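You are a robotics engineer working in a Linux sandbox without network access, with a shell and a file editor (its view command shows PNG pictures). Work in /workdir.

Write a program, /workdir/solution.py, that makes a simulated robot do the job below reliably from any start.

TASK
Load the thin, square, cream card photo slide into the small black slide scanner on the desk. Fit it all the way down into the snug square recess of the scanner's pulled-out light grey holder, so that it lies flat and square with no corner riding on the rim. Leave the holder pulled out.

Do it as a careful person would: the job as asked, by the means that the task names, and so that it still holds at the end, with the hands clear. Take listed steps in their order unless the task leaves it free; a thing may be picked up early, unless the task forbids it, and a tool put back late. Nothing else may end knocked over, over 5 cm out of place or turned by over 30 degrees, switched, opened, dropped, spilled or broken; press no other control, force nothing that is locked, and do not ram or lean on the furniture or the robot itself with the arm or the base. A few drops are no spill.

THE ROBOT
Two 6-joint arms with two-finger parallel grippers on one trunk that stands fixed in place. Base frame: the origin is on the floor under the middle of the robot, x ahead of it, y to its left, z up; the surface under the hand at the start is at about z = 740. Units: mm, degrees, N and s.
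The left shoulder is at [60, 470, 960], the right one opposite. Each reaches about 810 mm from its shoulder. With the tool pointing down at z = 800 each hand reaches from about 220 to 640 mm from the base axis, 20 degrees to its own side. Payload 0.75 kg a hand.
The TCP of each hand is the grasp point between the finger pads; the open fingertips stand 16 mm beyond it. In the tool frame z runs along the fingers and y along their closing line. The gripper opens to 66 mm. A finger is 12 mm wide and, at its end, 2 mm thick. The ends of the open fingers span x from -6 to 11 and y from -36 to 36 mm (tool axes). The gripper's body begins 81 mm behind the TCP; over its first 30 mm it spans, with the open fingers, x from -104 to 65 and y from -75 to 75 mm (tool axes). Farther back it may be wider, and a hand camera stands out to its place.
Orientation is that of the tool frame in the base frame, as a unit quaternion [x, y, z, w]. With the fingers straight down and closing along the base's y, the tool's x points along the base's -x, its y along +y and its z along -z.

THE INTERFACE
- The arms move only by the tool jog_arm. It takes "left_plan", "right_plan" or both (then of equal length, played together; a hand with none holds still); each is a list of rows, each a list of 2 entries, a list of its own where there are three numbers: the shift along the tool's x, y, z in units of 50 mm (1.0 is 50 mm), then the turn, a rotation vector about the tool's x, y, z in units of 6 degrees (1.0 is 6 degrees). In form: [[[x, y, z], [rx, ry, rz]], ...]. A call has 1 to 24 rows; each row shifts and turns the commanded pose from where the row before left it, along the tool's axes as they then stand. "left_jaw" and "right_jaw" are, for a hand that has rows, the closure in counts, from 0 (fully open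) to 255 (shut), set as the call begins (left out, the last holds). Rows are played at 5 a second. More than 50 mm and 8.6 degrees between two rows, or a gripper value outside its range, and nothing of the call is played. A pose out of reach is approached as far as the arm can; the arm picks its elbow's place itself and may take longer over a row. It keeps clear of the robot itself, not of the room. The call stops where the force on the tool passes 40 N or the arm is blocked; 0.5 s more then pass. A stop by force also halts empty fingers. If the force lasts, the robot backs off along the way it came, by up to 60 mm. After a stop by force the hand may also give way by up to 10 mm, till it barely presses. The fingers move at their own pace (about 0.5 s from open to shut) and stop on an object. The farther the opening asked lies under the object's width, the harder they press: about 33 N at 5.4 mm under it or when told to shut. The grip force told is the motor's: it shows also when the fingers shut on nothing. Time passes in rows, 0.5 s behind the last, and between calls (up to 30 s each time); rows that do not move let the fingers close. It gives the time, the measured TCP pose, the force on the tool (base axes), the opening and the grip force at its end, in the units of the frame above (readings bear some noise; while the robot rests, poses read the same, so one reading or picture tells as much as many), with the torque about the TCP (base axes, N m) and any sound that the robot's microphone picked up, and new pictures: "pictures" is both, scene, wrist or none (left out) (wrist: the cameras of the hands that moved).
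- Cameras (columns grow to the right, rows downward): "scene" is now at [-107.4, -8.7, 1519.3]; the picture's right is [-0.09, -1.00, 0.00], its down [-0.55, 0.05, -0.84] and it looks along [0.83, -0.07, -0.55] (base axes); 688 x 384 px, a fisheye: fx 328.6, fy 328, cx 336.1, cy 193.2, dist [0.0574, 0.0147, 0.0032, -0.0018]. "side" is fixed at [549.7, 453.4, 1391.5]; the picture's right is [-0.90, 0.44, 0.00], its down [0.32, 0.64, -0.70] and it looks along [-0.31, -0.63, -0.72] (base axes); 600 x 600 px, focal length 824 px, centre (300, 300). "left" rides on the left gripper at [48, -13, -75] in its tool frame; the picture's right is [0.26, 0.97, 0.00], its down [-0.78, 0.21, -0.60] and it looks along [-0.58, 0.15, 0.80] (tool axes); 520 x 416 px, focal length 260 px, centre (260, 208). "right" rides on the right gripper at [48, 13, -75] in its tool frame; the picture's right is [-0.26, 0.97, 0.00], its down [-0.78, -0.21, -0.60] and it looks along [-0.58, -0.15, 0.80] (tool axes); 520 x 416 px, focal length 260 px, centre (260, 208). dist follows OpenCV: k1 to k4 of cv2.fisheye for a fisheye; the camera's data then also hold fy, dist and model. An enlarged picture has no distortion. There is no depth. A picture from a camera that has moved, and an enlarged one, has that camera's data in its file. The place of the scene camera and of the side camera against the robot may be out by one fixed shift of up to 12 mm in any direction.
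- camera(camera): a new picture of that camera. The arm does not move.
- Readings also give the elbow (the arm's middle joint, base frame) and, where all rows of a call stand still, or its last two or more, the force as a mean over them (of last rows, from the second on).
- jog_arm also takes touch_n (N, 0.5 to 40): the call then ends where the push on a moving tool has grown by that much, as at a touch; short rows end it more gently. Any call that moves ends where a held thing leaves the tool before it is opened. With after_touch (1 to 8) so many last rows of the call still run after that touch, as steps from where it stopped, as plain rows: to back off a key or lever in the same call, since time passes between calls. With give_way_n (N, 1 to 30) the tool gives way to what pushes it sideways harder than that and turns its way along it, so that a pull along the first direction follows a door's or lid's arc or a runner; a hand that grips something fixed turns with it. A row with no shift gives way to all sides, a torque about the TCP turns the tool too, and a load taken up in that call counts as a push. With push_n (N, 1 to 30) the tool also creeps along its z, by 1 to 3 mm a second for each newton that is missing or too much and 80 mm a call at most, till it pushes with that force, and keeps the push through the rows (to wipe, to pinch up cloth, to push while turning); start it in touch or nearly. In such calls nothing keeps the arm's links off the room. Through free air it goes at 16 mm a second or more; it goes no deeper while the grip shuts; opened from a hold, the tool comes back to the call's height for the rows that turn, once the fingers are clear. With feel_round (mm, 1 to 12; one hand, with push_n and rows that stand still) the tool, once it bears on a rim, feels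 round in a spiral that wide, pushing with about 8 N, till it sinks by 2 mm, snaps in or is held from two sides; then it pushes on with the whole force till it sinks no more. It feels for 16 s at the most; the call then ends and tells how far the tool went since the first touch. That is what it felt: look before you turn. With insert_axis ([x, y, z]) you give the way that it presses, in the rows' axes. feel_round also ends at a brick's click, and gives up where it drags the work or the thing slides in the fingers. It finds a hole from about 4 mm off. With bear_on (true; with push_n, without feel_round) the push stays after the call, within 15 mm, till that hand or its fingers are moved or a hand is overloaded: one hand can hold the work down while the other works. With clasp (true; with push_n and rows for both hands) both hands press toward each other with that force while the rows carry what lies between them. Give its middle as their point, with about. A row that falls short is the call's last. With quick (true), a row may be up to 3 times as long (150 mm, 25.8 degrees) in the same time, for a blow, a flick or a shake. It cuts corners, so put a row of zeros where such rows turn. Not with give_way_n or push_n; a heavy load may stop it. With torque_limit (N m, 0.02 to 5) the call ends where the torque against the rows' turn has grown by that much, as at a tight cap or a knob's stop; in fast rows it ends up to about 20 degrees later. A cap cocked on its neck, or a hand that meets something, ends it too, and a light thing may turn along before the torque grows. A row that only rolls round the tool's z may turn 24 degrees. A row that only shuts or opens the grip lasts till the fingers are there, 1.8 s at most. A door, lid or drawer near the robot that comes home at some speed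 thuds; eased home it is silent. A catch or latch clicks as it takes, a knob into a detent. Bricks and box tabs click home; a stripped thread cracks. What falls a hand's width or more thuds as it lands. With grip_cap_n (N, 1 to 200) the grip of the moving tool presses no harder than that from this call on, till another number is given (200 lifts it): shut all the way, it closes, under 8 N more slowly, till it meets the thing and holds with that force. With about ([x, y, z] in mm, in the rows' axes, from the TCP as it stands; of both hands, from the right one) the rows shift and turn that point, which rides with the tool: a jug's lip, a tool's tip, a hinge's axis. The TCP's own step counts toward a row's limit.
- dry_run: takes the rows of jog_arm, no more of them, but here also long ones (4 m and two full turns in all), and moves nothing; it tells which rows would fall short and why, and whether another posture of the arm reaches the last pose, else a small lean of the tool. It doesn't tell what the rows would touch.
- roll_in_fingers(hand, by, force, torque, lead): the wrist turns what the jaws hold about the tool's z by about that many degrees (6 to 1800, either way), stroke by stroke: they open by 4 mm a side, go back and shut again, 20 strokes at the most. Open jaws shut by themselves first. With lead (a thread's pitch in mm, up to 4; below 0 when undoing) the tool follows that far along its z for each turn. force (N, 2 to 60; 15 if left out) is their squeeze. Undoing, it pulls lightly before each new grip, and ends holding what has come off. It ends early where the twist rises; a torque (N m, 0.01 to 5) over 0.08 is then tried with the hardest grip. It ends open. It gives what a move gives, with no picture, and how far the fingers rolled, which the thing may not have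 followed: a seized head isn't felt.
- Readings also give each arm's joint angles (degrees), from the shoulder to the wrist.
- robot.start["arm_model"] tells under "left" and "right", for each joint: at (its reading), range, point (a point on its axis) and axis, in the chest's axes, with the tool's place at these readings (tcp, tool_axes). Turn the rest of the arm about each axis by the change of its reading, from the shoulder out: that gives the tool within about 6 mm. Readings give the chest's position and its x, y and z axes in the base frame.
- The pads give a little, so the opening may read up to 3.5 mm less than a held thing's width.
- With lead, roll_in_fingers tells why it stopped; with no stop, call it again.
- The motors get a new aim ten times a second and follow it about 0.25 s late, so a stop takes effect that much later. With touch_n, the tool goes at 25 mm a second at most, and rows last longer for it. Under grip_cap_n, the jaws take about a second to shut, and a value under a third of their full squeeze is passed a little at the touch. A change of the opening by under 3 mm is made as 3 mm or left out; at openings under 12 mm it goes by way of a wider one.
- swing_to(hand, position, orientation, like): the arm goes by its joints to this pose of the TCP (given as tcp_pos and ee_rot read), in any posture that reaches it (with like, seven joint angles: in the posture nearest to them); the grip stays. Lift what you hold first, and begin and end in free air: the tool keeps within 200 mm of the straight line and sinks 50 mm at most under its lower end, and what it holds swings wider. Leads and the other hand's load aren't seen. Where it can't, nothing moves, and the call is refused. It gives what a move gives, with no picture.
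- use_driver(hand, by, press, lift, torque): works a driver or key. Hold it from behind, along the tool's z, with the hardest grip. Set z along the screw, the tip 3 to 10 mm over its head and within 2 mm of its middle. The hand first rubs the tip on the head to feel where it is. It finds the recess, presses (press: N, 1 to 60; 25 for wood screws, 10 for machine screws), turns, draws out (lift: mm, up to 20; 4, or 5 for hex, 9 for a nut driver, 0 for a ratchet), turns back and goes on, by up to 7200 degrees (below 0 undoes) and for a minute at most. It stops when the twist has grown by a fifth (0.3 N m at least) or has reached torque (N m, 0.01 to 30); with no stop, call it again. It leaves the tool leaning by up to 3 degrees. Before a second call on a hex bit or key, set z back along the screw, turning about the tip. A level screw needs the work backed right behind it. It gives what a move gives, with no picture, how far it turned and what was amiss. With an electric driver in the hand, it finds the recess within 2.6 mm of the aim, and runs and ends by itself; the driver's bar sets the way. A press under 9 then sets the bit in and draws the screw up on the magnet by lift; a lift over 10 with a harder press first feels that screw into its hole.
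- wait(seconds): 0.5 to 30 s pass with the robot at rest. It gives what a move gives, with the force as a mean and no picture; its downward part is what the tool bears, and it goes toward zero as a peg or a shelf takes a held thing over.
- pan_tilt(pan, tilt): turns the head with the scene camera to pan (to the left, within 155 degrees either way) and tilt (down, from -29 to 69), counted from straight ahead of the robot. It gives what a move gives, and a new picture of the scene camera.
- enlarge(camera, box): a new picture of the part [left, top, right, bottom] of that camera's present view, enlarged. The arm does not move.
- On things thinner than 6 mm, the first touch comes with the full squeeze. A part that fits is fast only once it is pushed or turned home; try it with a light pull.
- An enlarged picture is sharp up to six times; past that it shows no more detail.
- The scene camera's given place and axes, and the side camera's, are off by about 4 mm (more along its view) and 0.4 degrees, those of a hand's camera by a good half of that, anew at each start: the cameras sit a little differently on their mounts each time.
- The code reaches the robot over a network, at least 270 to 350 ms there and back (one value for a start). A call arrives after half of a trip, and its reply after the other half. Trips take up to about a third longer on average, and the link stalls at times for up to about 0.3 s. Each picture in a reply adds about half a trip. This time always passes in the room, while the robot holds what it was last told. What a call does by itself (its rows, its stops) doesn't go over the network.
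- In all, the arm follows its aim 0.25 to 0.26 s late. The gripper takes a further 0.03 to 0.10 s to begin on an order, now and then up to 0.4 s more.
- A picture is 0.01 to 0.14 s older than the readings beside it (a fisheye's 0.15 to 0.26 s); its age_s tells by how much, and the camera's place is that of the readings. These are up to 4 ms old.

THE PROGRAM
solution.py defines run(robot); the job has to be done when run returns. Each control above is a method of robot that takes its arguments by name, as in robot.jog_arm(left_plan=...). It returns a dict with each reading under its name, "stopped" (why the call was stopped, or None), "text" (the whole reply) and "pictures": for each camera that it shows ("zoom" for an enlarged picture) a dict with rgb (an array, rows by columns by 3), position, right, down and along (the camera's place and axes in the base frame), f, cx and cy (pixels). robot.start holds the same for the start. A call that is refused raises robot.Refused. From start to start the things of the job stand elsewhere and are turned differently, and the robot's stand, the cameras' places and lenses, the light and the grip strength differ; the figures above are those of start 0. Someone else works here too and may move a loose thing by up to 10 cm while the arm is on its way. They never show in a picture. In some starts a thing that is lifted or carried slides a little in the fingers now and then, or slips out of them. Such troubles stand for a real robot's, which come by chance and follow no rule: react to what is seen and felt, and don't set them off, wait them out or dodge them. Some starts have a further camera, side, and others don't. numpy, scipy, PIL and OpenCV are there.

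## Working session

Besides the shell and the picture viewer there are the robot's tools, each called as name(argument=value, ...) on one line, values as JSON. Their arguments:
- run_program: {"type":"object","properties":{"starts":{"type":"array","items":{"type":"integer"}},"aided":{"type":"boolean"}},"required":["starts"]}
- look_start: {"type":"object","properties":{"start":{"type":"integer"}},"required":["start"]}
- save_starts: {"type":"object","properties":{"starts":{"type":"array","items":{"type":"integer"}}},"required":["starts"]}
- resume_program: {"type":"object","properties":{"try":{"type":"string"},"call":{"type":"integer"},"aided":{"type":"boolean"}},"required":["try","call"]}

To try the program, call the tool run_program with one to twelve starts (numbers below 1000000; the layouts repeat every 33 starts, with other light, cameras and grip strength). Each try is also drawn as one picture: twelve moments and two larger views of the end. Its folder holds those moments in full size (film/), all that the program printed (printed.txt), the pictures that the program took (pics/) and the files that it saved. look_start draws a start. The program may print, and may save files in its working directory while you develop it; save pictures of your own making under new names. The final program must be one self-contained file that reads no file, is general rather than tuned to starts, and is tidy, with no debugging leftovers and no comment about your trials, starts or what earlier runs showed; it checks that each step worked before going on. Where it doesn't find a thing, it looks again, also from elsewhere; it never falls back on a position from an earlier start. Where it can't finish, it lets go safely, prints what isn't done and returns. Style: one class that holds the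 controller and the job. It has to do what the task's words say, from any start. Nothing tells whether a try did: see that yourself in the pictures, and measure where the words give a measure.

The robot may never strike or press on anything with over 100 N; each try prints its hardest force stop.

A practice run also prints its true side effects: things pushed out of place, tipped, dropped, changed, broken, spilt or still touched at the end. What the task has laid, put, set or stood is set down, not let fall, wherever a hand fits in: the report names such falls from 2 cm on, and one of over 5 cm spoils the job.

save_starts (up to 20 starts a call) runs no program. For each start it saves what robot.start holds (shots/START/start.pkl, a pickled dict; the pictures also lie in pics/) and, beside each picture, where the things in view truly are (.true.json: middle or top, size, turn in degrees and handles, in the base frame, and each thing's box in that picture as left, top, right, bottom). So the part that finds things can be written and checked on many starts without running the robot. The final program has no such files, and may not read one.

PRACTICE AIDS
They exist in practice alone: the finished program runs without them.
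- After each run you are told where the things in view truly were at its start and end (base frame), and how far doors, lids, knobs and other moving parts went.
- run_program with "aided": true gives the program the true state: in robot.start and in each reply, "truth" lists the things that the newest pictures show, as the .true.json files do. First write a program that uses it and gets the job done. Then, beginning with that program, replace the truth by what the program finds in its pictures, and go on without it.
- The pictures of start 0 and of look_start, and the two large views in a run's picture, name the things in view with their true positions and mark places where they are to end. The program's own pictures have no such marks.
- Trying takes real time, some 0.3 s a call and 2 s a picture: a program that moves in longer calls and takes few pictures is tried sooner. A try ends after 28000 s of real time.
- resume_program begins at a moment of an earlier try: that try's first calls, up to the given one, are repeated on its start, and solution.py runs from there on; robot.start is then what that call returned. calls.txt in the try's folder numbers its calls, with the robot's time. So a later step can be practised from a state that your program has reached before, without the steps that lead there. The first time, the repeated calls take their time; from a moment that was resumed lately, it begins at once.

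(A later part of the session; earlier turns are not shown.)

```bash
            path = np.vstack([np.linspace(start, middle, 8), np.linspace(middle, end, 8)])[2:]
            room = min(self.clearance(self.place(pose, body), holder, [SCANNER_BOX]) for pose in path)
            if room > min(15, self.clearance(self.place(path[-1], body), holder, [SCANNER_BOX]) - 1):
                break
        self.move(hand, start, middle, end, pace=16.0)

    def ferry(self, hand, slide, holder, turn, lean):
        """Moves the slide to where the loading hand can take it."""
        spot = self.plan_staging(hand, slide, holder, lean)
        spot[2] = self.pick(hand, slide, holder, turn, lean)[2]
        self.hint = spot
        self.carry(hand, spot + [0, 0, 22, 0, 0, 0], holder)
        self.check_grip(hand)
        self.touch_down(hand, self.holding(hand, spot + [0, 0, 5, 0, 0, 0]), 25.0)
        self.let_go(hand, OPEN)

    def let_go(self, hand, opening):
        self.set_jaw(hand, opening)
        self.arms[hand].held = None
        pose = self.hand_pose(hand)
        self.move(hand, pose + [0, 0, 22, 0, 0, 0], pace=5.0)
        if opening < OPEN:
            self.set_jaw(hand, OPEN)

    def sight_recess(self, hand, slack):
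        """Measures the slide in the fingers and the holder below it in one view."""
        slide = self.compose(self.hand_pose(hand), self.arms[hand].held)
        view = self.close_up(hand, np.vstack([self.footprint(self.slide, slide, 6),
                                              self.footprint(self.holder, self.holder_pose, 6)]))
        self.check_grip(hand, view)
        result = self.locate(view, self.holder, self.holder_pose, slack, 0.7, least_seen=0.15)
        if result is None:
            raise RuntimeError("the holder is not where it was")
        self.holder_pose = self.level(view, result.pose)
        return self.relative(self.holder_pose, self.compose(view.pose, self.arms[hand].held))

    def load(self, slide, holder, turn):
        """Takes the slide, lines it up over the recess by sight, lowers it in and lets go."""
        hand = self.loader
        self.pick(hand, slide, holder, turn, self.lean)

        def over(short, z):
            return self.compose(self.holder_pose, np.array([-short, 0, z + SLIDE_THICK, 0, 0, 0]))

        self.arms[hand].skew = self.holder_skew
        self.carry(hand, over(45, TAB_Z + 9), holder)
        self.sight_recess(hand, 20)
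        for _ in range(6):
            self.move(hand, self.holding(hand, over(0, TAB_Z + 3)), pace=8.0)
            off = self.sight_recess(hand, 6)
            if abs(off[0]) < 2.0 and abs(off[1]) < 1.2 and abs(self.wrap(off[3], 90)) < 1.5:
                break
        else:
            if abs(off[0]) > 4.0 or abs(off[1]) > 2.2 or abs(self.wrap(off[3], 90)) > 3.0:
                raise RuntimeError("the slide could not be lined up with the recess")
        self.hint = self.holder_pose
        self.lower_in(hand, over)

    def lower_in(self, hand, over):
        self.move(hand, self.holding(hand, over(0, FLOOR_Z + 2)), pace=3.0, free=False)
        self.sight_recess(hand, 4)
        self.let_go(hand, 2 * SLIDE_HALF + 3.5)

    def seat(self):
        """The slide's pose in the holder's frame, seen by the loading hand from close by, or None."""
        hand = self.loader
        self.move(hand, self.above(self.holder_pose, self.lean, 40, short=10), pace=12.0)
        view = self.close_up(hand, self.footprint(self.holder, self.holder_pose, 10))
        holder = self.locate(view, self.holder, self.holder_pose, 12, 0.7)
        if holder is None:
            return None
        self.holder_pose = self.level(view, holder.pose)
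        slide = self.locate(view, self.slide, self.holder_pose + [0, 0, FLOOR_Z + SLIDE_THICK, 0, 0, 0], 20, 3.0)
        return None if slide is None else self.relative(self.holder_pose, slide.pose)

    # ------------------------------------------------------------------ the job

    def work(self):
        self.start_views = [self.make_view(picture, name if name in HANDS else None)
                            for name, picture in self.robot.start["pictures"].items()]
        self.hint = None
        self.find_holder()
        for _ in range(4):
            hand, slide, holder = self.find_slide(self.hint)
            self.hint = slide
            plan = self.plan_grasp(hand, slide, holder, [self.lean], 38) if hand == self.loader else None
            if plan:
                self.load(slide, holder, plan[0])
                print("seat", self.seat())
                break
            self.ferry(hand, slide, holder, *self.plan_grasp(hand, slide, holder, FERRY_LEANS, 30))
        for hand in HANDS:
            self.park(hand)


def run(robot):
    SlideLoader(robot).work()
E
sed -i 's/^SQUEEZE = .*/&\nFERRY_LEANS = (10, 2, 18, 26, 34)         # degrees by which the fingers may point forward, the best first/' head.txt
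cat head.txt vision.txt job.txt > core.py; rm head.txt vision.txt job.txt
cat > dev.py <<'E'


import pickle, traceback
np.set_printoptions(precision=1, suppress=True, linewidth=200)
class Dev(SlideLoader):
    log = []; lines = []
    def say(self, *a):
        self.lines.append(f"{self.now['clock']:6.1f} " + ' '.join(str(x) for x in a))
    def truth(self):
        for t in self.now.get('truth', []):
            if t['name'] == 'beach slide': return (t['centre'], t['yaw'], t['tilt'], t['foot_top_z'])
    def keep(self, v, tag):
        import inspect
        v.entry = dict(kind='view', tag=tag + ' ' + '<'.join(f.function for f in inspect.stack()[2:5] if f.function not in ('measure',)), fits=[], calls=[],
                       view=SimpleNamespace(**{k: (x.copy() if hasattr(x, 'copy') else x) for k, x in vars(v).items() if k != 'channels'}), truth=self.now.get('truth'))
        v.entry['view'].hidden = v.hidden; v.index = len(self.log)
        self.log.append(v.entry); return v
    def close_up(self, hand, points): return self.keep(super().close_up(hand, points), hand[0])
    def wide_view(self, hand): return self.keep(super().wide_view(hand), hand[0] + ' wide')
    def locate(self, view, thing, guess, slack, tilt, **k):
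        hidden = view.hidden.copy(); cam = (view.position.copy(), view.axes.copy())
        r = super().locate(view, thing, guess, slack, tilt, **k)
        if hasattr(view, 'entry'):
            view.entry['calls'].append(dict(name=thing.name, guess=guess.copy(), slack=slack, tilt=tilt, k=k, hidden=np.packbits(hidden), cam=cam, pose=None if r is None else r.pose.copy()))
            if r: view.entry['fits'].append((r.edges, r.good))
        self.say(f" [{getattr(view,'index','')}] locate", thing.name, None if r is None else f"{r.pose} d{r.pose-guess} seen {r.seen:.2f} sup {r.by_channel[0]:.2f} {r.by_channel[1]:.2f} hand {self.relative(r.pose, view.pose)}")
        return r
    def spot(self, view, thing, middle, radius):
        r = super().spot(view, thing, middle, radius)
        self.say(f" [{getattr(view,'index','')}] spot", thing.name, view.hand, [f"{s:.2f} {p[:4]}" for s, p in r]); return r
    def level(self, view, pose):
        r = super().level(view, pose); self.lines[-1] += f' skew {np.degrees(self.rotvec(self.arms[view.hand].skew))[:2]}'; return r
    def calibrate(self, hand):
        was = self.arms[hand].calibrated; super().calibrate(hand)
        if not was: self.say('calibrate', hand, self.arms[hand].calibrated, self.arms[hand].mount)
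    def move(self, hand, *poses, **k):
        super().move(hand, *poses, **k)
        self.say('move', hand[0], poses[-1], 'err', self.hand_pose(hand) - poses[-1], 'elbow %.0f' % self.now[hand + '_joint angles'][3])
    def play(self, hand, targets, rest=2, **o):
        try: super().play(hand, targets, rest, **o)
        finally:
            if self.now['stopped'] or 'sound' in self.now['text'] or 'heard' in self.now['text']: self.say('STOP/SOUND', self.now['stopped'], [l for l in self.now['text'].split('\n') if not l.startswith(('left', 'right', 'chest', 'head', 'clock'))])
    def swing(self, hand, pose):
        super().swing(hand, pose); self.say('swing', hand[0], pose, self.now['stopped'] or '')
    def touch_down(self, hand, pose, deepest):
        super().touch_down(hand, pose, deepest); self.say('touch', self.hand_pose(hand) - pose, self.now[hand + '_mean force'])
    def set_jaw(self, hand, opening, **k):
        super().set_jaw(hand, opening, **k); self.say('jaw', opening, self.now[hand + '_grip_width'], self.now[hand + '_gripper_force'], self.truth())
    def plan_grasp(self, hand, *a):
        r = super().plan_grasp(hand, *a); self.say('plan_grasp', hand, a[2:], r); return r
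    def sight_recess(self, hand, slack):
        r = super().sight_recess(hand, slack); self.say('OFF', r, 'F', self.now[hand + '_mean force'], self.truth()); return r
    def seat(self, *a):
        r = super().seat(*a); self.say('SEAT', r, self.truth()); return r
EXPERIMENT

def run(robot):
    d = Dev(robot)
    try: d.work()
    except Exception: d.say(traceback.format_exc()); print(traceback.format_exc()[-300:])
    pickle.dump(d.log, open('log.pkl', 'wb')); open('trace.txt', 'w').write('\n'.join(d.lines) + '\n')
E
cat > exp.py <<'E'
    def lower_in(self, hand, over):
        for z in (5, 3, 1, -1, -3):
            self.move(hand, self.holding(hand, over(0, FLOOR_Z + z)), pace=3.0, free=False)
            self.sight_recess(hand, 4)
        self.let_go(hand, 2 * SLIDE_HALF + 3.5)
E
cat > build.sh <<'E'
#!/bin/bash
cd /workdir
python3 - "$1" <<'P'
import sys
e=open(sys.argv[1]).read() if sys.argv[1] else ''
open('solution.py','w').write(open('core.py').read()+open('dev.py').read().replace('EXPERIMENT\n',e))
P
E
chmod +x build.sh; ./build.sh exp.py
cat > t_spot.py <<'E'
import pickle,time,json,sys,glob,numpy as np
from core import *
np.set_printoptions(precision=0,suppress=True,linewidth=200)
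for s in range(int(sys.argv[1]),int(sys.argv[2])):
    d=pickle.load(open(f'shots/{s}/start.pkl','rb')); S=SlideLoader(SimpleNamespace(start=d)); th={}
    for f in glob.glob(f'shots/{s}/pics/*.true.json'):
        for t in json.load(open(f))['things']: th[t['name']]=t
    t0=time.time(); out=f'{s}'
    for thing,c in ((S.holder,th['slide scanner holder well']['top']),(S.slide,th['beach slide']['centre'])):
        out+=' | '+thing.name[0]
        for n,p in d['pictures'].items():
            r=S.spot(S.make_view(p,n if n in HANDS else None),thing,np.array([420.,50]),500)
            out+=f' {n[:2]}:'+','.join(('%.2f'%sc if np.linalg.norm(q[:2]-c[:2])<60 else 'X%.2f'%sc) for sc,q in r)
    print(out,'%.0fs'%(time.time()-t0),flush=True)
E
(python3 t_spot.py 0 20 > /tmp/a.txt &  python3 t_spot.py 20 40 > /tmp/b.txt; wait); cat /tmp/a.txt /tmp/b.txt
```

```text
0 | h sc:0.91,X0.66,X0.51 ri:X0.30 le:0.73 si:0.82 | s sc:0.78,X0.41 ri:0.89 le: si:0.89 6s
1 | h sc:0.90,X0.75,0.48 ri:X0.31,X0.31 le:0.89 si: | s sc:0.82,X0.42 ri:0.77 le: si:0.64 5s
2 | h sc:0.93,X0.57,X0.50 ri:X0.36 le:0.94,0.43 si:0.60,X0.36 | s sc:0.56,X0.35 ri: le: si:0.86 6s
3 | h sc:0.89,0.52,X0.38 ri:X0.47,X0.46,X0.38 le:0.89,X0.54,X0.50 si:0.94 | s sc:0.80,X0.33 ri:0.56 le:X0.29 si:0.88 5s
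4 | h sc:0.87,X0.61,X0.53 ri:0.60 le:0.70,X0.35 si:0.64 | s sc:X0.32,X0.31 ri:0.88 le: si:0.87 4s
5 | h sc:0.89,X0.65,X0.52 ri: le:X0.46,X0.44,X0.40 si: | s sc:0.64,X0.53 ri:0.91 le:0.81 si:0.49 4s
6 | h sc:0.92,0.44,X0.44 ri:X0.48,X0.41,X0.36 le:X0.40 si: | s sc:0.80,X0.33 ri:0.89 le:X0.28 si:0.90 6s
7 | h sc:0.93,0.48,0.41 ri:X0.44,X0.38 le:0.94 si:0.56 | s sc:0.63,X0.38 ri:0.87 le:0.67 si:0.90 4s
8 | h sc:0.88,X0.65,X0.55 ri:0.85,X0.48,X0.38 le:0.74 si:0.93 | s sc:0.39 ri: le: si:0.90 5s
9 | h sc:0.92,0.50,X0.45 ri:X0.44 le:0.94 si:X0.36 | s sc:0.64,X0.40,X0.40 ri: le: si:0.88 4s
10 | h sc:0.92,X0.59,0.45 ri: le:0.94 si:0.94 | s sc:0.75 ri: le:0.88 si:0.90 5s
11 | h sc:0.91,X0.60,X0.53 ri:0.69 le:0.67,X0.42 si:0.47,X0.45 | s sc:0.80 ri: le:X0.34 si:0.90 5s
12 | h sc:0.91,X0.61,X0.59 ri:X0.40,X0.34 le:0.63 si:0.91 | s sc:0.79 ri:0.82 le: si:0.91 5s
13 | h sc:0.91,X0.60,X0.55 ri: le:0.91,X0.58,X0.43 si:0.79 | s sc:0.63,X0.43,X0.41 ri:0.67 le: si:0.84 5s
14 | h sc:0.91,X0.62,X0.48 ri: le:0.87 si: | s sc:0.76,X0.32 ri:0.91 le:0.88 si:0.51 5s
15 | h sc:0.93,X0.55,X0.45 ri:X0.41,X0.39,X0.33 le:0.93,X0.49 si:0.71 | s sc:0.84 ri:0.38 le: si:0.89 5s
16 | h sc:0.90,X0.60,X0.56 ri:0.55,X0.41 le:0.66 si:0.93 | s sc:0.82,X0.37 ri: le: si:0.92 5s
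17 | h sc:0.88,X0.44,0.40 ri:X0.45,X0.38,X0.36 le:X0.37 si:0.76 | s sc:0.86,X0.36 ri:0.49 le: si:0.85 4s
18 | h sc:0.94,X0.52,0.44 ri:X0.30,X0.27 le:0.93,X0.44 si:0.93 | s sc:0.69,X0.59 ri: le:0.79 si:0.90 4s
19 | h sc:0.92,X0.56 ri:X0.38,X0.35,X0.31 le:0.81,X0.43 si:0.61 | s sc:0.72 ri:0.88 le: si:0.90 4s
20 | h sc:0.92,0.52,X0.46 ri:0.67,X0.46 le:0.83 si:0.83 | s sc:0.83 ri:0.90 le: si:0.87 8s
21 | h sc:0.92,0.45,X0.37 ri:0.67,X0.50,X0.36 le:0.93 si:0.92 | s sc:0.67 ri:0.80 le: si:0.91,X0.32 7s
22 | h sc:0.92,X0.52,0.47 ri:X0.34,X0.32 le:0.94 si:0.83 | s sc:0.76 ri:0.90 le: si:0.87 7s
23 | h sc:0.92,X0.56,X0.52 ri:X0.39,X0.36,X0.35 le:0.68 si:0.74 | s sc:0.77,X0.60 ri:0.79 le: si:0.90 5s
24 | h sc:0.93,0.49,X0.44 ri:X0.45,X0.36 le:X0.51,X0.49 si: | s sc:0.85,X0.35 ri:0.45 le:0.76 si:0.90 5s
25 | h sc:0.91,0.49,X0.47 ri:0.69 le:X0.46,X0.39 si:0.53 | s sc: ri:0.38 le:X0.25 si:0.88 5s
26 | h sc:0.90,X0.51,0.48 ri:0.60,X0.39 le:0.85 si:0.45 | s sc:X0.43 ri:0.53,X0.38 le: si:0.49 5s
27 | h sc:0.92,0.44 ri:X0.43,X0.41,X0.36 le:X0.33,X0.33 si:0.92,X0.41 | s sc:0.59,X0.38 ri:0.63 le: si:0.88 5s
28 | h sc:0.91,X0.50,X0.49 ri:0.79,X0.43,X0.36 le:0.93,X0.44 si:0.93 | s sc:0.77,X0.33 ri: le: si:0.91,X0.37 4s
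29 | h sc:0.91,X0.56,X0.48 ri:X0.41 le:X0.53,X0.39 si:0.50 | s sc:0.82,X0.43 ri:0.89 le:0.89,X0.32 si:0.86 5s
30 | h sc:0.92,X0.48,0.45 ri:X0.34 le:0.90 si:0.92 | s sc:X0.47 ri:0.89 le:0.59,X0.34 si:0.87,X0.33 5s
31 | h sc:0.93,X0.57,0.48 ri:0.67,X0.50,X0.41 le:0.93 si:0.57,X0.44,X0.39 | s sc:0.55,X0.32 ri:0.78 le: si:0.89 5s
32 | h sc:0.93,0.44,0.40 ri:X0.35,X0.35 le:0.79 si:0.93 | s sc:0.81,X0.33 ri:0.58 le:0.73 si:0.88,X0.31 4s
33 | h sc:0.92,0.47,X0.42 ri:X0.34 le:0.93,X0.45 si: | s sc:0.81,X0.41,X0.38 ri:0.88 le:0.90 si:0.87 5s
34 | h sc:0.89,X0.69,X0.60 ri: le:0.52,X0.42 si:X0.44 | s sc:X0.35,X0.35 ri:0.82 le:0.87,X0.29 si:0.91 4s
35 | h sc:0.92,X0.56,X0.50 ri:0.63,X0.41 le:0.93,0.39 si:0.91,0.44,X0.34 | s sc:0.55,X0.37 ri: le: si:0.87 5s
36 | h sc:0.93,0.45 ri:X0.35 le:0.71 si:0.49 | s sc:0.86,X0.40,X0.39 ri:0.90 le: si:0.89 5s
37 | h sc:0.92,X0.50,0.44 ri:X0.41,X0.40,X0.37 le:0.93 si: | s sc:0.84 ri:0.61 le: si:0.90 5s
38 | h sc:0.92,X0.48,0.43 ri:X0.39 le:X0.52,X0.48,X0.36 si: | s sc:0.84,X0.36 ri:0.89 le:0.87,X0.34 si:0.86 5s
39 | h sc:0.90,X0.57,0.47 ri:0.58,X0.31,X0.30 le:0.57,X0.43,X0.42 si:0.49 | s sc:0.74 ri:0.88 le:0.75 si:0.87 4s
```

```bash
cd /workdir && ls && wc -l core.py dev.py exp.py && cat core.py | sed -n 1,420p
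```

```text
an1.py
an2.py
an3.py
build.sh
core.py
dev.py
exp.py
fitfinger.py
fitshape.py
kin.py
mont.py
pics
rect.py
runs
shots
showlog.py
solution.py
start0
t_spot.py
tab.py
vis.py
  909 core.py
   61 dev.py
    5 exp.py
  975 total
"""Loads the photo slide into the recess of the slide scanner's pulled-out holder.

A pose is the vector (x, y, z, yaw, pitch, roll) in mm and degrees.  A hand's pose is that of the
middle between its fingertips; with all angles zero the fingers point down and close along y.
"""
from types import SimpleNamespace

import cv2
import numpy as np
from scipy.ndimage import gaussian_filter1d, map_coordinates
from scipy.spatial.transform import Rotation

HANDS = ("left", "right")
JOINTS = [0, 1, 3, 4, 5, 6]               # the six of the seven readings that move
DOWN = np.diag([-1.0, 1.0, -1.0])         # tool axes of a hand that points down
TIP = np.array([3.7, 0.0, 16.0])          # middle of the fingertips in the tool frame
OPEN = 66.0
DESK_Z = 740.0
TRAVEL_Z = DESK_Z + 160.0                 # fingertips this high pass over the scanner
SLIDE_HALF, SLIDE_THICK = 25.0, 2.8
SQUEEZE = 6.0                             # N, light enough for a card
FERRY_LEANS = (10, 2, 18, 26, 34)         # degrees by which the fingers may point forward, the best first
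GREY, WARM = 0, 1                         # channels in which edges are sought: brightness, red less blue

# The holder's frame has its origin in the middle of the tray and x towards the scanner.
TRAY_HEIGHT = 23.0                        # of that origin above the desk
RECESS = np.array([32.0, 29.0])           # half sizes
FLOOR_Z, RIM_Z, TAB_Z = -1.0, 4.5, 7.1
SCANNER_BOX = ((40, -55, -23), (150, 55, 92))
HOLDER_BOXES = (((-38, -36, -5), (38, 36, RIM_Z)), ((-74, -21, -4), (-36, 21, TAB_Z)))


class SlideLoader:
    """The arm controller, the vision and the job."""

    def __init__(self, robot):
        self.robot = robot
        self.now = robot.start
        self.arms = {hand: self.make_arm(hand) for hand in HANDS}
        self.holder_parts = [self.rounded_box(-38.1, 38.1, 36.0, -3.9, 3.9, 11.0, 2.5),
                             self.rounded_box(-73.3, -36.4, 20.7, -3.0, 7.1, 3.9, 3.8)]
        self.slide = SimpleNamespace(name="slide", outline=self.slide_outline, height=SLIDE_THICK,
                                     box=(-25, 25, 25), turns=(0, 90, 180, 270), reversed_edge=0.5)
        self.holder = SimpleNamespace(name="holder", outline=self.holder_outline, height=TRAY_HEIGHT,
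                                      box=(-74, 38, 36), turns=(0,), reversed_edge=0.0)
        self.loader = None                 # the hand that reaches the holder
        self.lean = None                   # by how much its fingers have to point forward there
        self.holder_pose = None
        self.holder_skew = None
        self.clutter = np.zeros((0, 2))    # places on the desk that are not bare

    # ------------------------------------------------------------------ geometry

    @staticmethod
    def turn(axis_angle):
        return cv2.Rodrigues(np.asarray(axis_angle, float))[0]

    @staticmethod
    def rotvec(matrix):
        return Rotation.from_matrix(matrix).as_rotvec()

    @staticmethod
    def axes(pose):
        return Rotation.from_euler("ZYX", pose[3:], degrees=True).as_matrix()

    @staticmethod
    def as_pose(position, axes):
        return np.r_[position, Rotation.from_matrix(axes).as_euler("ZYX", degrees=True)]

    @staticmethod
    def wrap(angle, period=360.0):
        return (angle + period / 2) % period - period / 2

    def place(self, pose, points):
        """Points given in the frame of a pose, in the base frame."""
        return np.asarray(points, float) @ self.axes(pose).T + pose[:3]

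    def compose(self, pose, local):
        return self.as_pose(self.place(pose, local[:3]), self.axes(pose) @ self.axes(local))

    def relative(self, pose, other):
        axes = self.axes(pose)
        return self.as_pose((other[:3] - pose[:3]) @ axes, axes.T @ self.axes(other))

    @staticmethod
    def rounded_box(x0, x1, half_y, z0, z1, corner, edge):
        """Surface points of a box with rounded corners and edges."""
        around, up = np.meshgrid(np.radians(np.linspace(0, 90, 6)), np.radians(np.linspace(-90, 90, 10)))
        radius = corner - edge + edge * np.cos(up)
        z = np.where(up > 0, z1 - edge, z0 + edge) + edge * np.sin(up)
        quarters = [np.stack([x + sx * radius * np.cos(around), sy * (half_y - corner + radius * np.sin(around)), z], -1)
                    for x, sx in ((x0 + corner, -1), (x1 - corner, 1)) for sy in (-1, 1)]
        return np.reshape(quarters, (-1, 3))

    # ------------------------------------------------------------------ kinematics

    def make_arm(self, hand):
        start = self.robot.start
        model = start["arm_model"][hand]
        chest_axes, chest = np.array(start["chest axes"]).T, np.array(start["chest position"])
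        axis = np.array(model["axis"])[JOINTS] @ chest_axes.T
        tcp, tool = self.read_tool(hand)
        picture = start["pictures"].get(hand) or self.robot.camera(camera=hand)["pictures"][hand]
        return SimpleNamespace(
            zero=np.array(model["at"])[JOINTS], limits=np.array(model["range"])[JOINTS],
            point=np.array(model["point"])[JOINTS] @ chest_axes.T + chest,
            axis=axis / np.linalg.norm(axis, axis=1)[:, None],
            tcp=chest_axes @ model["tcp"] + chest,
            tool=Rotation.from_matrix(chest_axes @ np.array(model["tool_axes"]).T).as_matrix(),
            # By how much each joint's command has to lead to move it down (row 0) or up (row 1).
            lead=np.array([[-0.2, -2.6, -0.85, -0.25, -0.25, -0.35], [0.2, -0.25, 0.15, 0.25, 0.3, 0.35]]),
            command=None, calibrated=False, parked=False,
            held=None,                     # the slide's pose in the hand's frame while it is held
            skew=np.eye(3),                # turns the tool's axes as read into the true ones
            told_mount=(picture["position"] - tcp) @ tool, mount=(picture["position"] - tcp) @ tool,
            mount_axes=tool.T @ self.picture_axes(picture),
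            size=picture["rgb"].shape[1::-1], lens=(picture["f"], picture["cx"], picture["cy"]))

    def forward(self, hand, angles):
        """TCP, tool axes and Jacobian at these joint angles."""
        arm = self.arms[hand]
        axes, shift, joint_axes, joint_points = np.eye(3), np.zeros(3), [], []
        for axis, point, angle in zip(arm.axis, arm.point, np.radians(angles - arm.zero)):
            joint_axes.append(axes @ axis)
            joint_points.append(axes @ point + shift)
            step = self.turn(axis * angle)
            shift, axes = shift + axes @ (point - step @ point), axes @ step
        tcp = axes @ arm.tcp + shift
        jacobian = np.vstack([np.cross(joint_axes, tcp - np.array(joint_points)).T, np.transpose(joint_axes)])
        return tcp, axes @ arm.tool, jacobian

    def inverse(self, hand, tcp, tool, seed):
        """Joint angles near the seed for this TCP and these tool axes, or None."""
        angles = np.array(seed, float)
        for _ in range(40):
            at, axes, jacobian = self.forward(hand, angles)
            step = np.degrees(np.linalg.lstsq(jacobian, np.r_[tcp - at, self.rotvec(tool @ axes.T)], rcond=None)[0])
            size = np.abs(step).max()
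            angles += step * min(1.0, 15.0 / (size + 1e-9))
            if size < 1e-3:
                return angles
        return None

    def read_tool(self, hand):
        return np.array(self.now[hand + "_tcp_pos"]), Rotation.from_quat(self.now[hand + "_ee_rot"]).as_matrix()

    def read_joints(self, hand):
        told = np.array(self.now[hand + "_joint angles"])[JOINTS]
        fine = self.inverse(hand, *self.read_tool(hand), told)
        return told if fine is None else fine

    def hand_pose(self, hand, tool=None):
        tcp, axes = tool or self.read_tool(hand)
        axes = self.arms[hand].skew @ axes
        return self.as_pose(tcp + axes @ TIP, axes @ DOWN)

    def tool_for(self, hand, pose):
        """The TCP and tool axes that are read when the hand has this pose."""
        axes = self.axes(pose) @ DOWN
        return pose[:3] - axes @ TIP, self.arms[hand].skew.T @ axes

    def joints_for(self, hand, pose, seed=None, least_elbow=22.0):
        """Joint angles for a hand pose, or None where it is out of reach."""
        arm = self.arms[hand]
        tcp, tool = self.tool_for(hand, pose)
        if seed is None:
            out = tcp - arm.point[0]
            heading = np.degrees(np.arctan2(out[1], out[0]))
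            seed = [heading * arm.axis[0][2], 25.0, 85.0, 0.0, 70.0, self.wrap(heading - pose[3]) * arm.axis[0][2]]
        angles = self.inverse(hand, tcp, tool, seed)
        if angles is None or angles[2] < least_elbow:
            return None
        return angles if np.all((angles > arm.limits[:, 0] + 4) & (angles < arm.limits[:, 1] - 2)) else None

    # ------------------------------------------------------------------ motion

    def swing(self, hand, pose):
        """A move through free air that also makes the commanded pose known."""
        tcp, tool = self.tool_for(hand, pose)
        self.now = self.robot.swing_to(hand=hand, position=tcp.tolist(),
                                       orientation=Rotation.from_matrix(tool).as_quat().tolist())
        self.arms[hand].command, self.arms[hand].parked = (tcp, tool), False

    def play(self, hand, targets, rest=2, **options):
        """Sends commanded tool poses as rows, followed by some rows of rest."""
        arm = self.arms[hand]
        rows, arm.parked = [], False
        for tcp, tool in targets:
            parts = int(max(np.linalg.norm(tcp - arm.command[0]) / 48,
                            np.degrees(np.linalg.norm(self.rotvec(arm.command[1].T @ tool))) / 8.3)) + 1
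            for left in range(parts, 0, -1):
                at, axes = arm.command
                shift, twist = (tcp - at) @ axes / left, self.rotvec(axes.T @ tool) / left
                rows.append([(shift / 50).tolist(), (np.degrees(twist) / 6).tolist()])
                arm.command = (at + axes @ shift, axes @ self.turn(twist))
        rows += [[[0, 0, 0], [0, 0, 0]]] * rest
        for first in range(0, len(rows), 24):
            self.now = self.robot.jog_arm(**{hand + "_plan": rows[first:first + 24]}, **options)
            if self.now["stopped"]:
                arm.command = None
                raise RuntimeError(f"the {hand} hand was stopped: {self.now['stopped']}")

    def move(self, hand, *poses, pace=25.0, free=True):
        """Moves along straight lines, leading each joint by its friction and sag.

        Pace is in mm a row.  After a free move the leads are corrected by where the joints came to rest.
        """
        arm = self.arms[hand]
        at, angles = self.hand_pose(hand), self.read_joints(hand)
        lead = self.inverse(hand, *arm.command, angles) - angles
        way, moved, targets = np.zeros(6, int), np.zeros(6, bool), []
        for pose in poses:
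            change = pose - at
            steps = int(max(np.linalg.norm(change[:3]) / pace, np.abs(change[3:]).max() / min(6.0, pace / 3))) + 1
            for share in np.arange(1, steps + 1) / steps:
                ahead = self.joints_for(hand, at + share * change, angles, least_elbow=14.0)
                if ahead is None:
                    raise RuntimeError(f"the {hand} hand cannot reach {np.round(pose)}")
                turning = np.abs(ahead - angles) > 0.01
                way, moved = np.where(turning, ahead > angles, way), moved | turning
                lead, angles = np.where(turning, arm.lead[way, range(6)], lead), ahead
                targets.append(self.forward(hand, angles + lead)[:2])
            at = pose
        self.play(hand, targets)
        if free:
            arm.lead[way, range(6)] += moved * np.clip(0.8 * (angles - self.read_joints(hand)), -0.6, 0.6)

    def touch_down(self, hand, pose, deepest):
        """Lowers the hand to a pose and on below it, until the soft arm stays behind on what it meets."""
        self.move(hand, pose, pace=4.0, free=False)
        aim = pose[2]
        while self.hand_pose(hand)[2] - aim < 1.8:
            aim -= 2.5
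            if aim < pose[2] - deepest:
                raise RuntimeError(f"the {hand} hand met nothing where it should have")
            tcp, tool = self.arms[hand].command
            self.play(hand, [(tcp - [0, 0, 2.5], tool)])

    def set_jaw(self, hand, opening, rest=5):
        closure = int(np.clip(round(255 * (1 - opening / OPEN)), 0, 255))
        self.play(hand, [], rest=rest, grip_cap_n=SQUEEZE, **{hand + "_jaw": closure})

    def grips_slide(self, hand):
        return abs(self.now[hand + "_grip_width"] - 2 * SLIDE_HALF) < 2.5 and self.now[hand + "_gripper_force"] > 1.5

    def rise(self, hand):
        """Takes the hand straight up to where it can pass over the scanner."""
        tcp, tool = self.read_tool(hand)
        arm = self.arms[hand]
        if tcp[2] < TRAVEL_Z - 20:
            arm.command = start, axes = arm.command or (tcp, tool)
            lift = np.array([0, 0, TRAVEL_Z + 25 - tcp[2]])
            inward = (arm.point[0] - tcp) * [0.04, 0.04, 0]
            self.play(hand, [(start + share * lift + share ** 3 * inward, axes) for share in np.linspace(0.1, 1, 10)])

    def travel(self, hand, pose):
        """Takes an empty hand over everything on the desk to a high pose, with the other hand out of the way."""
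        self.park(HANDS[1 - HANDS.index(hand)])
        self.rise(hand)
        self.swing(hand, pose)

    def park(self, hand):
        arm = self.arms[hand]
        if not arm.parked:
            self.rise(hand)
            self.swing(hand, np.array([340.0, 0.8 * arm.point[0][1], 990.0, 0, 0, 0]))
            arm.parked = True

    # ------------------------------------------------------------------ pictures

    @staticmethod
    def picture_axes(picture):
        return Rotation.from_matrix(np.transpose([picture["right"], picture["down"], picture["along"]])).as_matrix()

    def make_view(self, picture, hand=None):
        """A picture with its camera; a hand's camera is placed by what is known of that hand's errors."""
        view = SimpleNamespace(rgb=picture["rgb"], position=np.array(picture["position"], float),
                               axes=self.picture_axes(picture), dist=picture.get("dist"), hand=hand,
                               focal=np.array([picture["f"], picture.get("fy", picture["f"])]),
                               centre=np.array([picture["cx"], picture["cy"]]) - 0.5)
        colour = view.rgb.astype(np.float32)
        view.channels = (cv2.GaussianBlur(colour.mean(axis=2), (0, 0), 0.7),
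                         cv2.GaussianBlur(colour[..., 0] - colour[..., 2], (0, 0), 1.0))
        view.hidden = np.zeros(colour.shape[:2], np.uint8)
        if hand:
            arm = self.arms[hand]
            tool = view.axes @ arm.mount_axes.T
            view.tool = (view.position - tool @ arm.told_mount, tool)
            view.pose = self.hand_pose(hand, view.tool)
            view.position, view.axes = view.tool[0] + arm.skew @ tool @ arm.mount, arm.skew @ view.axes
            view.opening = self.now[hand + "_grip_width"]
            for side in (-1, 1):
                self.hide(view, self.place(view.pose, self.finger_corners(side, view.opening, 60.0, 1.5)))
        return view

    def hide(self, view, points):
        hull = cv2.convexHull(np.round(self.project(view, points)).astype(np.int32))
        cv2.fillConvexPoly(view.hidden, hull, 1)

    @staticmethod
    def project(view, points):
        local = (np.asarray(points, float) - view.position) @ view.axes
        flat = local[..., :2] / np.maximum(local[..., 2:], 1.0)
        if view.dist is not None:
            radius = np.linalg.norm(flat, axis=-1, keepdims=True) + 1e-9
            angle = np.arctan(radius)
            flat = flat / radius * angle * np.polyval([*view.dist[::-1], 1.0], angle ** 2)
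        return flat * view.focal + view.centre

    def wide_view(self, hand):
        return self.make_view(self.robot.camera(camera=hand)["pictures"][hand], hand)

    def close_up(self, hand, points):
        """An enlarged view of the part of the hand camera's picture that shows these points."""
        arm = self.arms[hand]
        tcp, tool = self.read_tool(hand)
        tool = arm.skew @ tool
        camera = SimpleNamespace(position=tcp + tool @ arm.mount, axes=tool @ arm.mount_axes, dist=None,
                                 focal=arm.lens[0], centre=np.array(arm.lens[1:]))
        pixels, size = self.project(camera, points), np.array(arm.size)
        low, high = np.clip(pixels.min(axis=0), 0, size), np.clip(pixels.max(axis=0), 0, size)
        span = size * np.clip(((high - low) / size).max(), 0.25, 1.0)
        corner = np.clip((low + high - span) / 2, 0, size - span)
        box = [int(v) for v in np.r_[corner, corner + span]]
        return self.make_view(self.robot.enlarge(camera=hand, box=box)["pictures"]["zoom"], hand)

    # ------------------------------------------------------------------ outlines
    # An outline gives points in the frame of a thing, the normals in the picture that lead from them
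    # to the brighter (or warmer) side, the channel of each and its weight in a fit.

    @staticmethod
    def finger_corners(side, opening, length, margin=0.0):
        """Corners of the wedge of one finger in the hand's frame."""
        return np.array([[x * (4.65 + margin + 0.21 * up), side * (opening / 2 + out), up - margin]
                         for up in (0.0, length) for x in (-1, 1) for out in (-margin, 2.7 + margin + 0.41 * up)])

    def lines_outline(self, view, pose, lines):
        """The outline made of straight lines: (start, end, way to the bright side, points, channel, weight)."""
        parts = []
        for start, end, bright, count, channel, weight in lines:
            first, last, aside = self.project(view, self.place(pose, [start, end, np.add(start, bright)]))
            normal = np.array([last[1] - first[1], first[0] - last[0]]) / (np.linalg.norm(last - first) + 1e-9)
            parts.append((np.linspace(start, end, count), np.tile(normal * np.sign(normal @ (aside - first)), (count, 1)),
                          np.full(count, channel), np.full(count, weight)))
        return [np.concatenate(column) for column in zip(*parts)]

    def fingers_outline(self, view, pose):
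        lines = []
        for side in (-1, 1):
            corners = self.finger_corners(side, view.opening, 20.0)
            for a, b, bright in ((1, 5, (-1, side, -1)), (0, 2, (0, 0, -1)), (2, 6, (1, -side, 0))):
                inset = 0.12 * (corners[b] - corners[a])
                lines.append((corners[a] + inset, corners[b] - inset, bright, 14, GREY, 1.0))
        return self.lines_outline(view, pose, lines)

    def slide_outline(self, view, pose):
        """The mount's edges and those of the blue part of its picture, about the middle of the upper face."""
        camera = (view.position - pose[:3]) @ self.axes(pose)
        lines = [((-15, -11.25, 0), (15, -11.25, 0), (0, -1, 0), 18, WARM, 1.0),
                 ((-15, -0.7, 0), (3, -0.7, 0), (0, -1, 0), 10, WARM, 0.3),
                 ((-16.9, -10, 0), (-16.9, 4.5, 0), (-1, 0, 0), 12, WARM, 1.0),
                 ((16.9, -10, 0), (16.9, 4.5, 0), (1, 0, 0), 12, WARM, 1.0)]
        for out in np.array([[1.0, 0, 0], [0, 1.0, 0], [-1.0, 0, 0], [0, -1.0, 0]]):
            # Where a side face shows, either of its two edges may be the stronger one.
            side_shows = camera @ out > SLIDE_HALF + 0.1 * camera[2]
            middle = out * SLIDE_HALF - [0, 0, SLIDE_THICK / 2 if side_shows else 0.4]
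            along = 22.5 * np.cross([0, 0, 1.0], out)
            lines.append((middle - along, middle + along, -out, 24, GREY, 0.15 if side_shows else 1.0))
        return self.lines_outline(view, pose, lines)

    def holder_outline(self, view, pose):
        """The silhouette of the tray and its tab."""
        hulls = []
        for part in self.holder_parts:
            pixels = self.project(view, self.place(pose, part)).astype(np.float32)
            order = cv2.convexHull(pixels, returnPoints=False)[:, 0]
            order = np.r_[order, order[0]]
            hulls.append((part[order], pixels[order]))
        points, normals = [], []
        for (corners, pixels), (_, other) in zip(hulls, hulls[::-1]):
            length = np.r_[0, np.cumsum(np.linalg.norm(np.diff(corners[:, :2], axis=0), axis=1) + 1e-6)]
            gap = 0.02 * np.ptp(other, axis=0).max()
            for along in np.arange(0, length[-1], 1.8):
                i = np.searchsorted(length, along, "right") - 1
                share = (along - length[i]) / (length[i + 1] - length[i])
                step = pixels[i + 1] - pixels[i]
                if cv2.pointPolygonTest(other, (pixels[i] + share * step).tolist(), True) < -gap:
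                    points.append(corners[i] + share * (corners[i + 1] - corners[i]))
                    normals.append(np.array([-step[1], step[0]]) / (np.linalg.norm(step) + 1e-9))
        return np.reshape(points, (-1, 3)), np.reshape(normals, (-1, 2)), np.full(len(points), GREY), np.ones(len(points))

    # ------------------------------------------------------------------ measuring

    @staticmethod
    def visible(view, pixels):
        height, width = view.hidden.shape
        column, row = np.round(pixels[..., 0]).astype(int), np.round(pixels[..., 1]).astype(int)
        inside = (column >= 2) & (column < width - 2) & (row >= 2) & (row < height - 2)
        return inside & (view.hidden[np.clip(row, 0, height - 1), np.clip(column, 0, width - 1)] == 0)

    @staticmethod
    def sample(image, pixels):
        return map_coordinates(image, [pixels[..., 1], pixels[..., 0]], order=1, mode="nearest")

    def fit(self, view, outline, guess, spread, reaches=(3.5, 2.0, 1.2, 0.9), reversed_edge=0.0):
        """Fits an outline to the edges of a view, looking for them within ever smaller reaches (mm).

        The pose is held near the guess by the spread of each of its parts.  The result tells which share
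        of the outline is in sight and, in all and for each channel, which share of that lies on an edge.
        """
        pose, spread = np.array(guess, float), np.asarray(spread, float)
        scale = view.focal[0] / max((pose[:3] - view.position) @ view.axes[:, 2], 30.0)
        noise = max(0.2 * scale, 0.4)
        for reach in reaches:
            points, normals, channels, weights = outline(view, pose)
            width = max(reach * scale, 2.0)
            offsets = np.linspace(-width, width, int(8 * width) + 1)
            across = self.project(view, self.place(pose, points))[:, None] + offsets[:, None] * normals[:, None]
            seen = self.visible(view, across[:, [0, len(offsets) // 2, -1]]).all(axis=1)
            if seen.sum() < 15:
```

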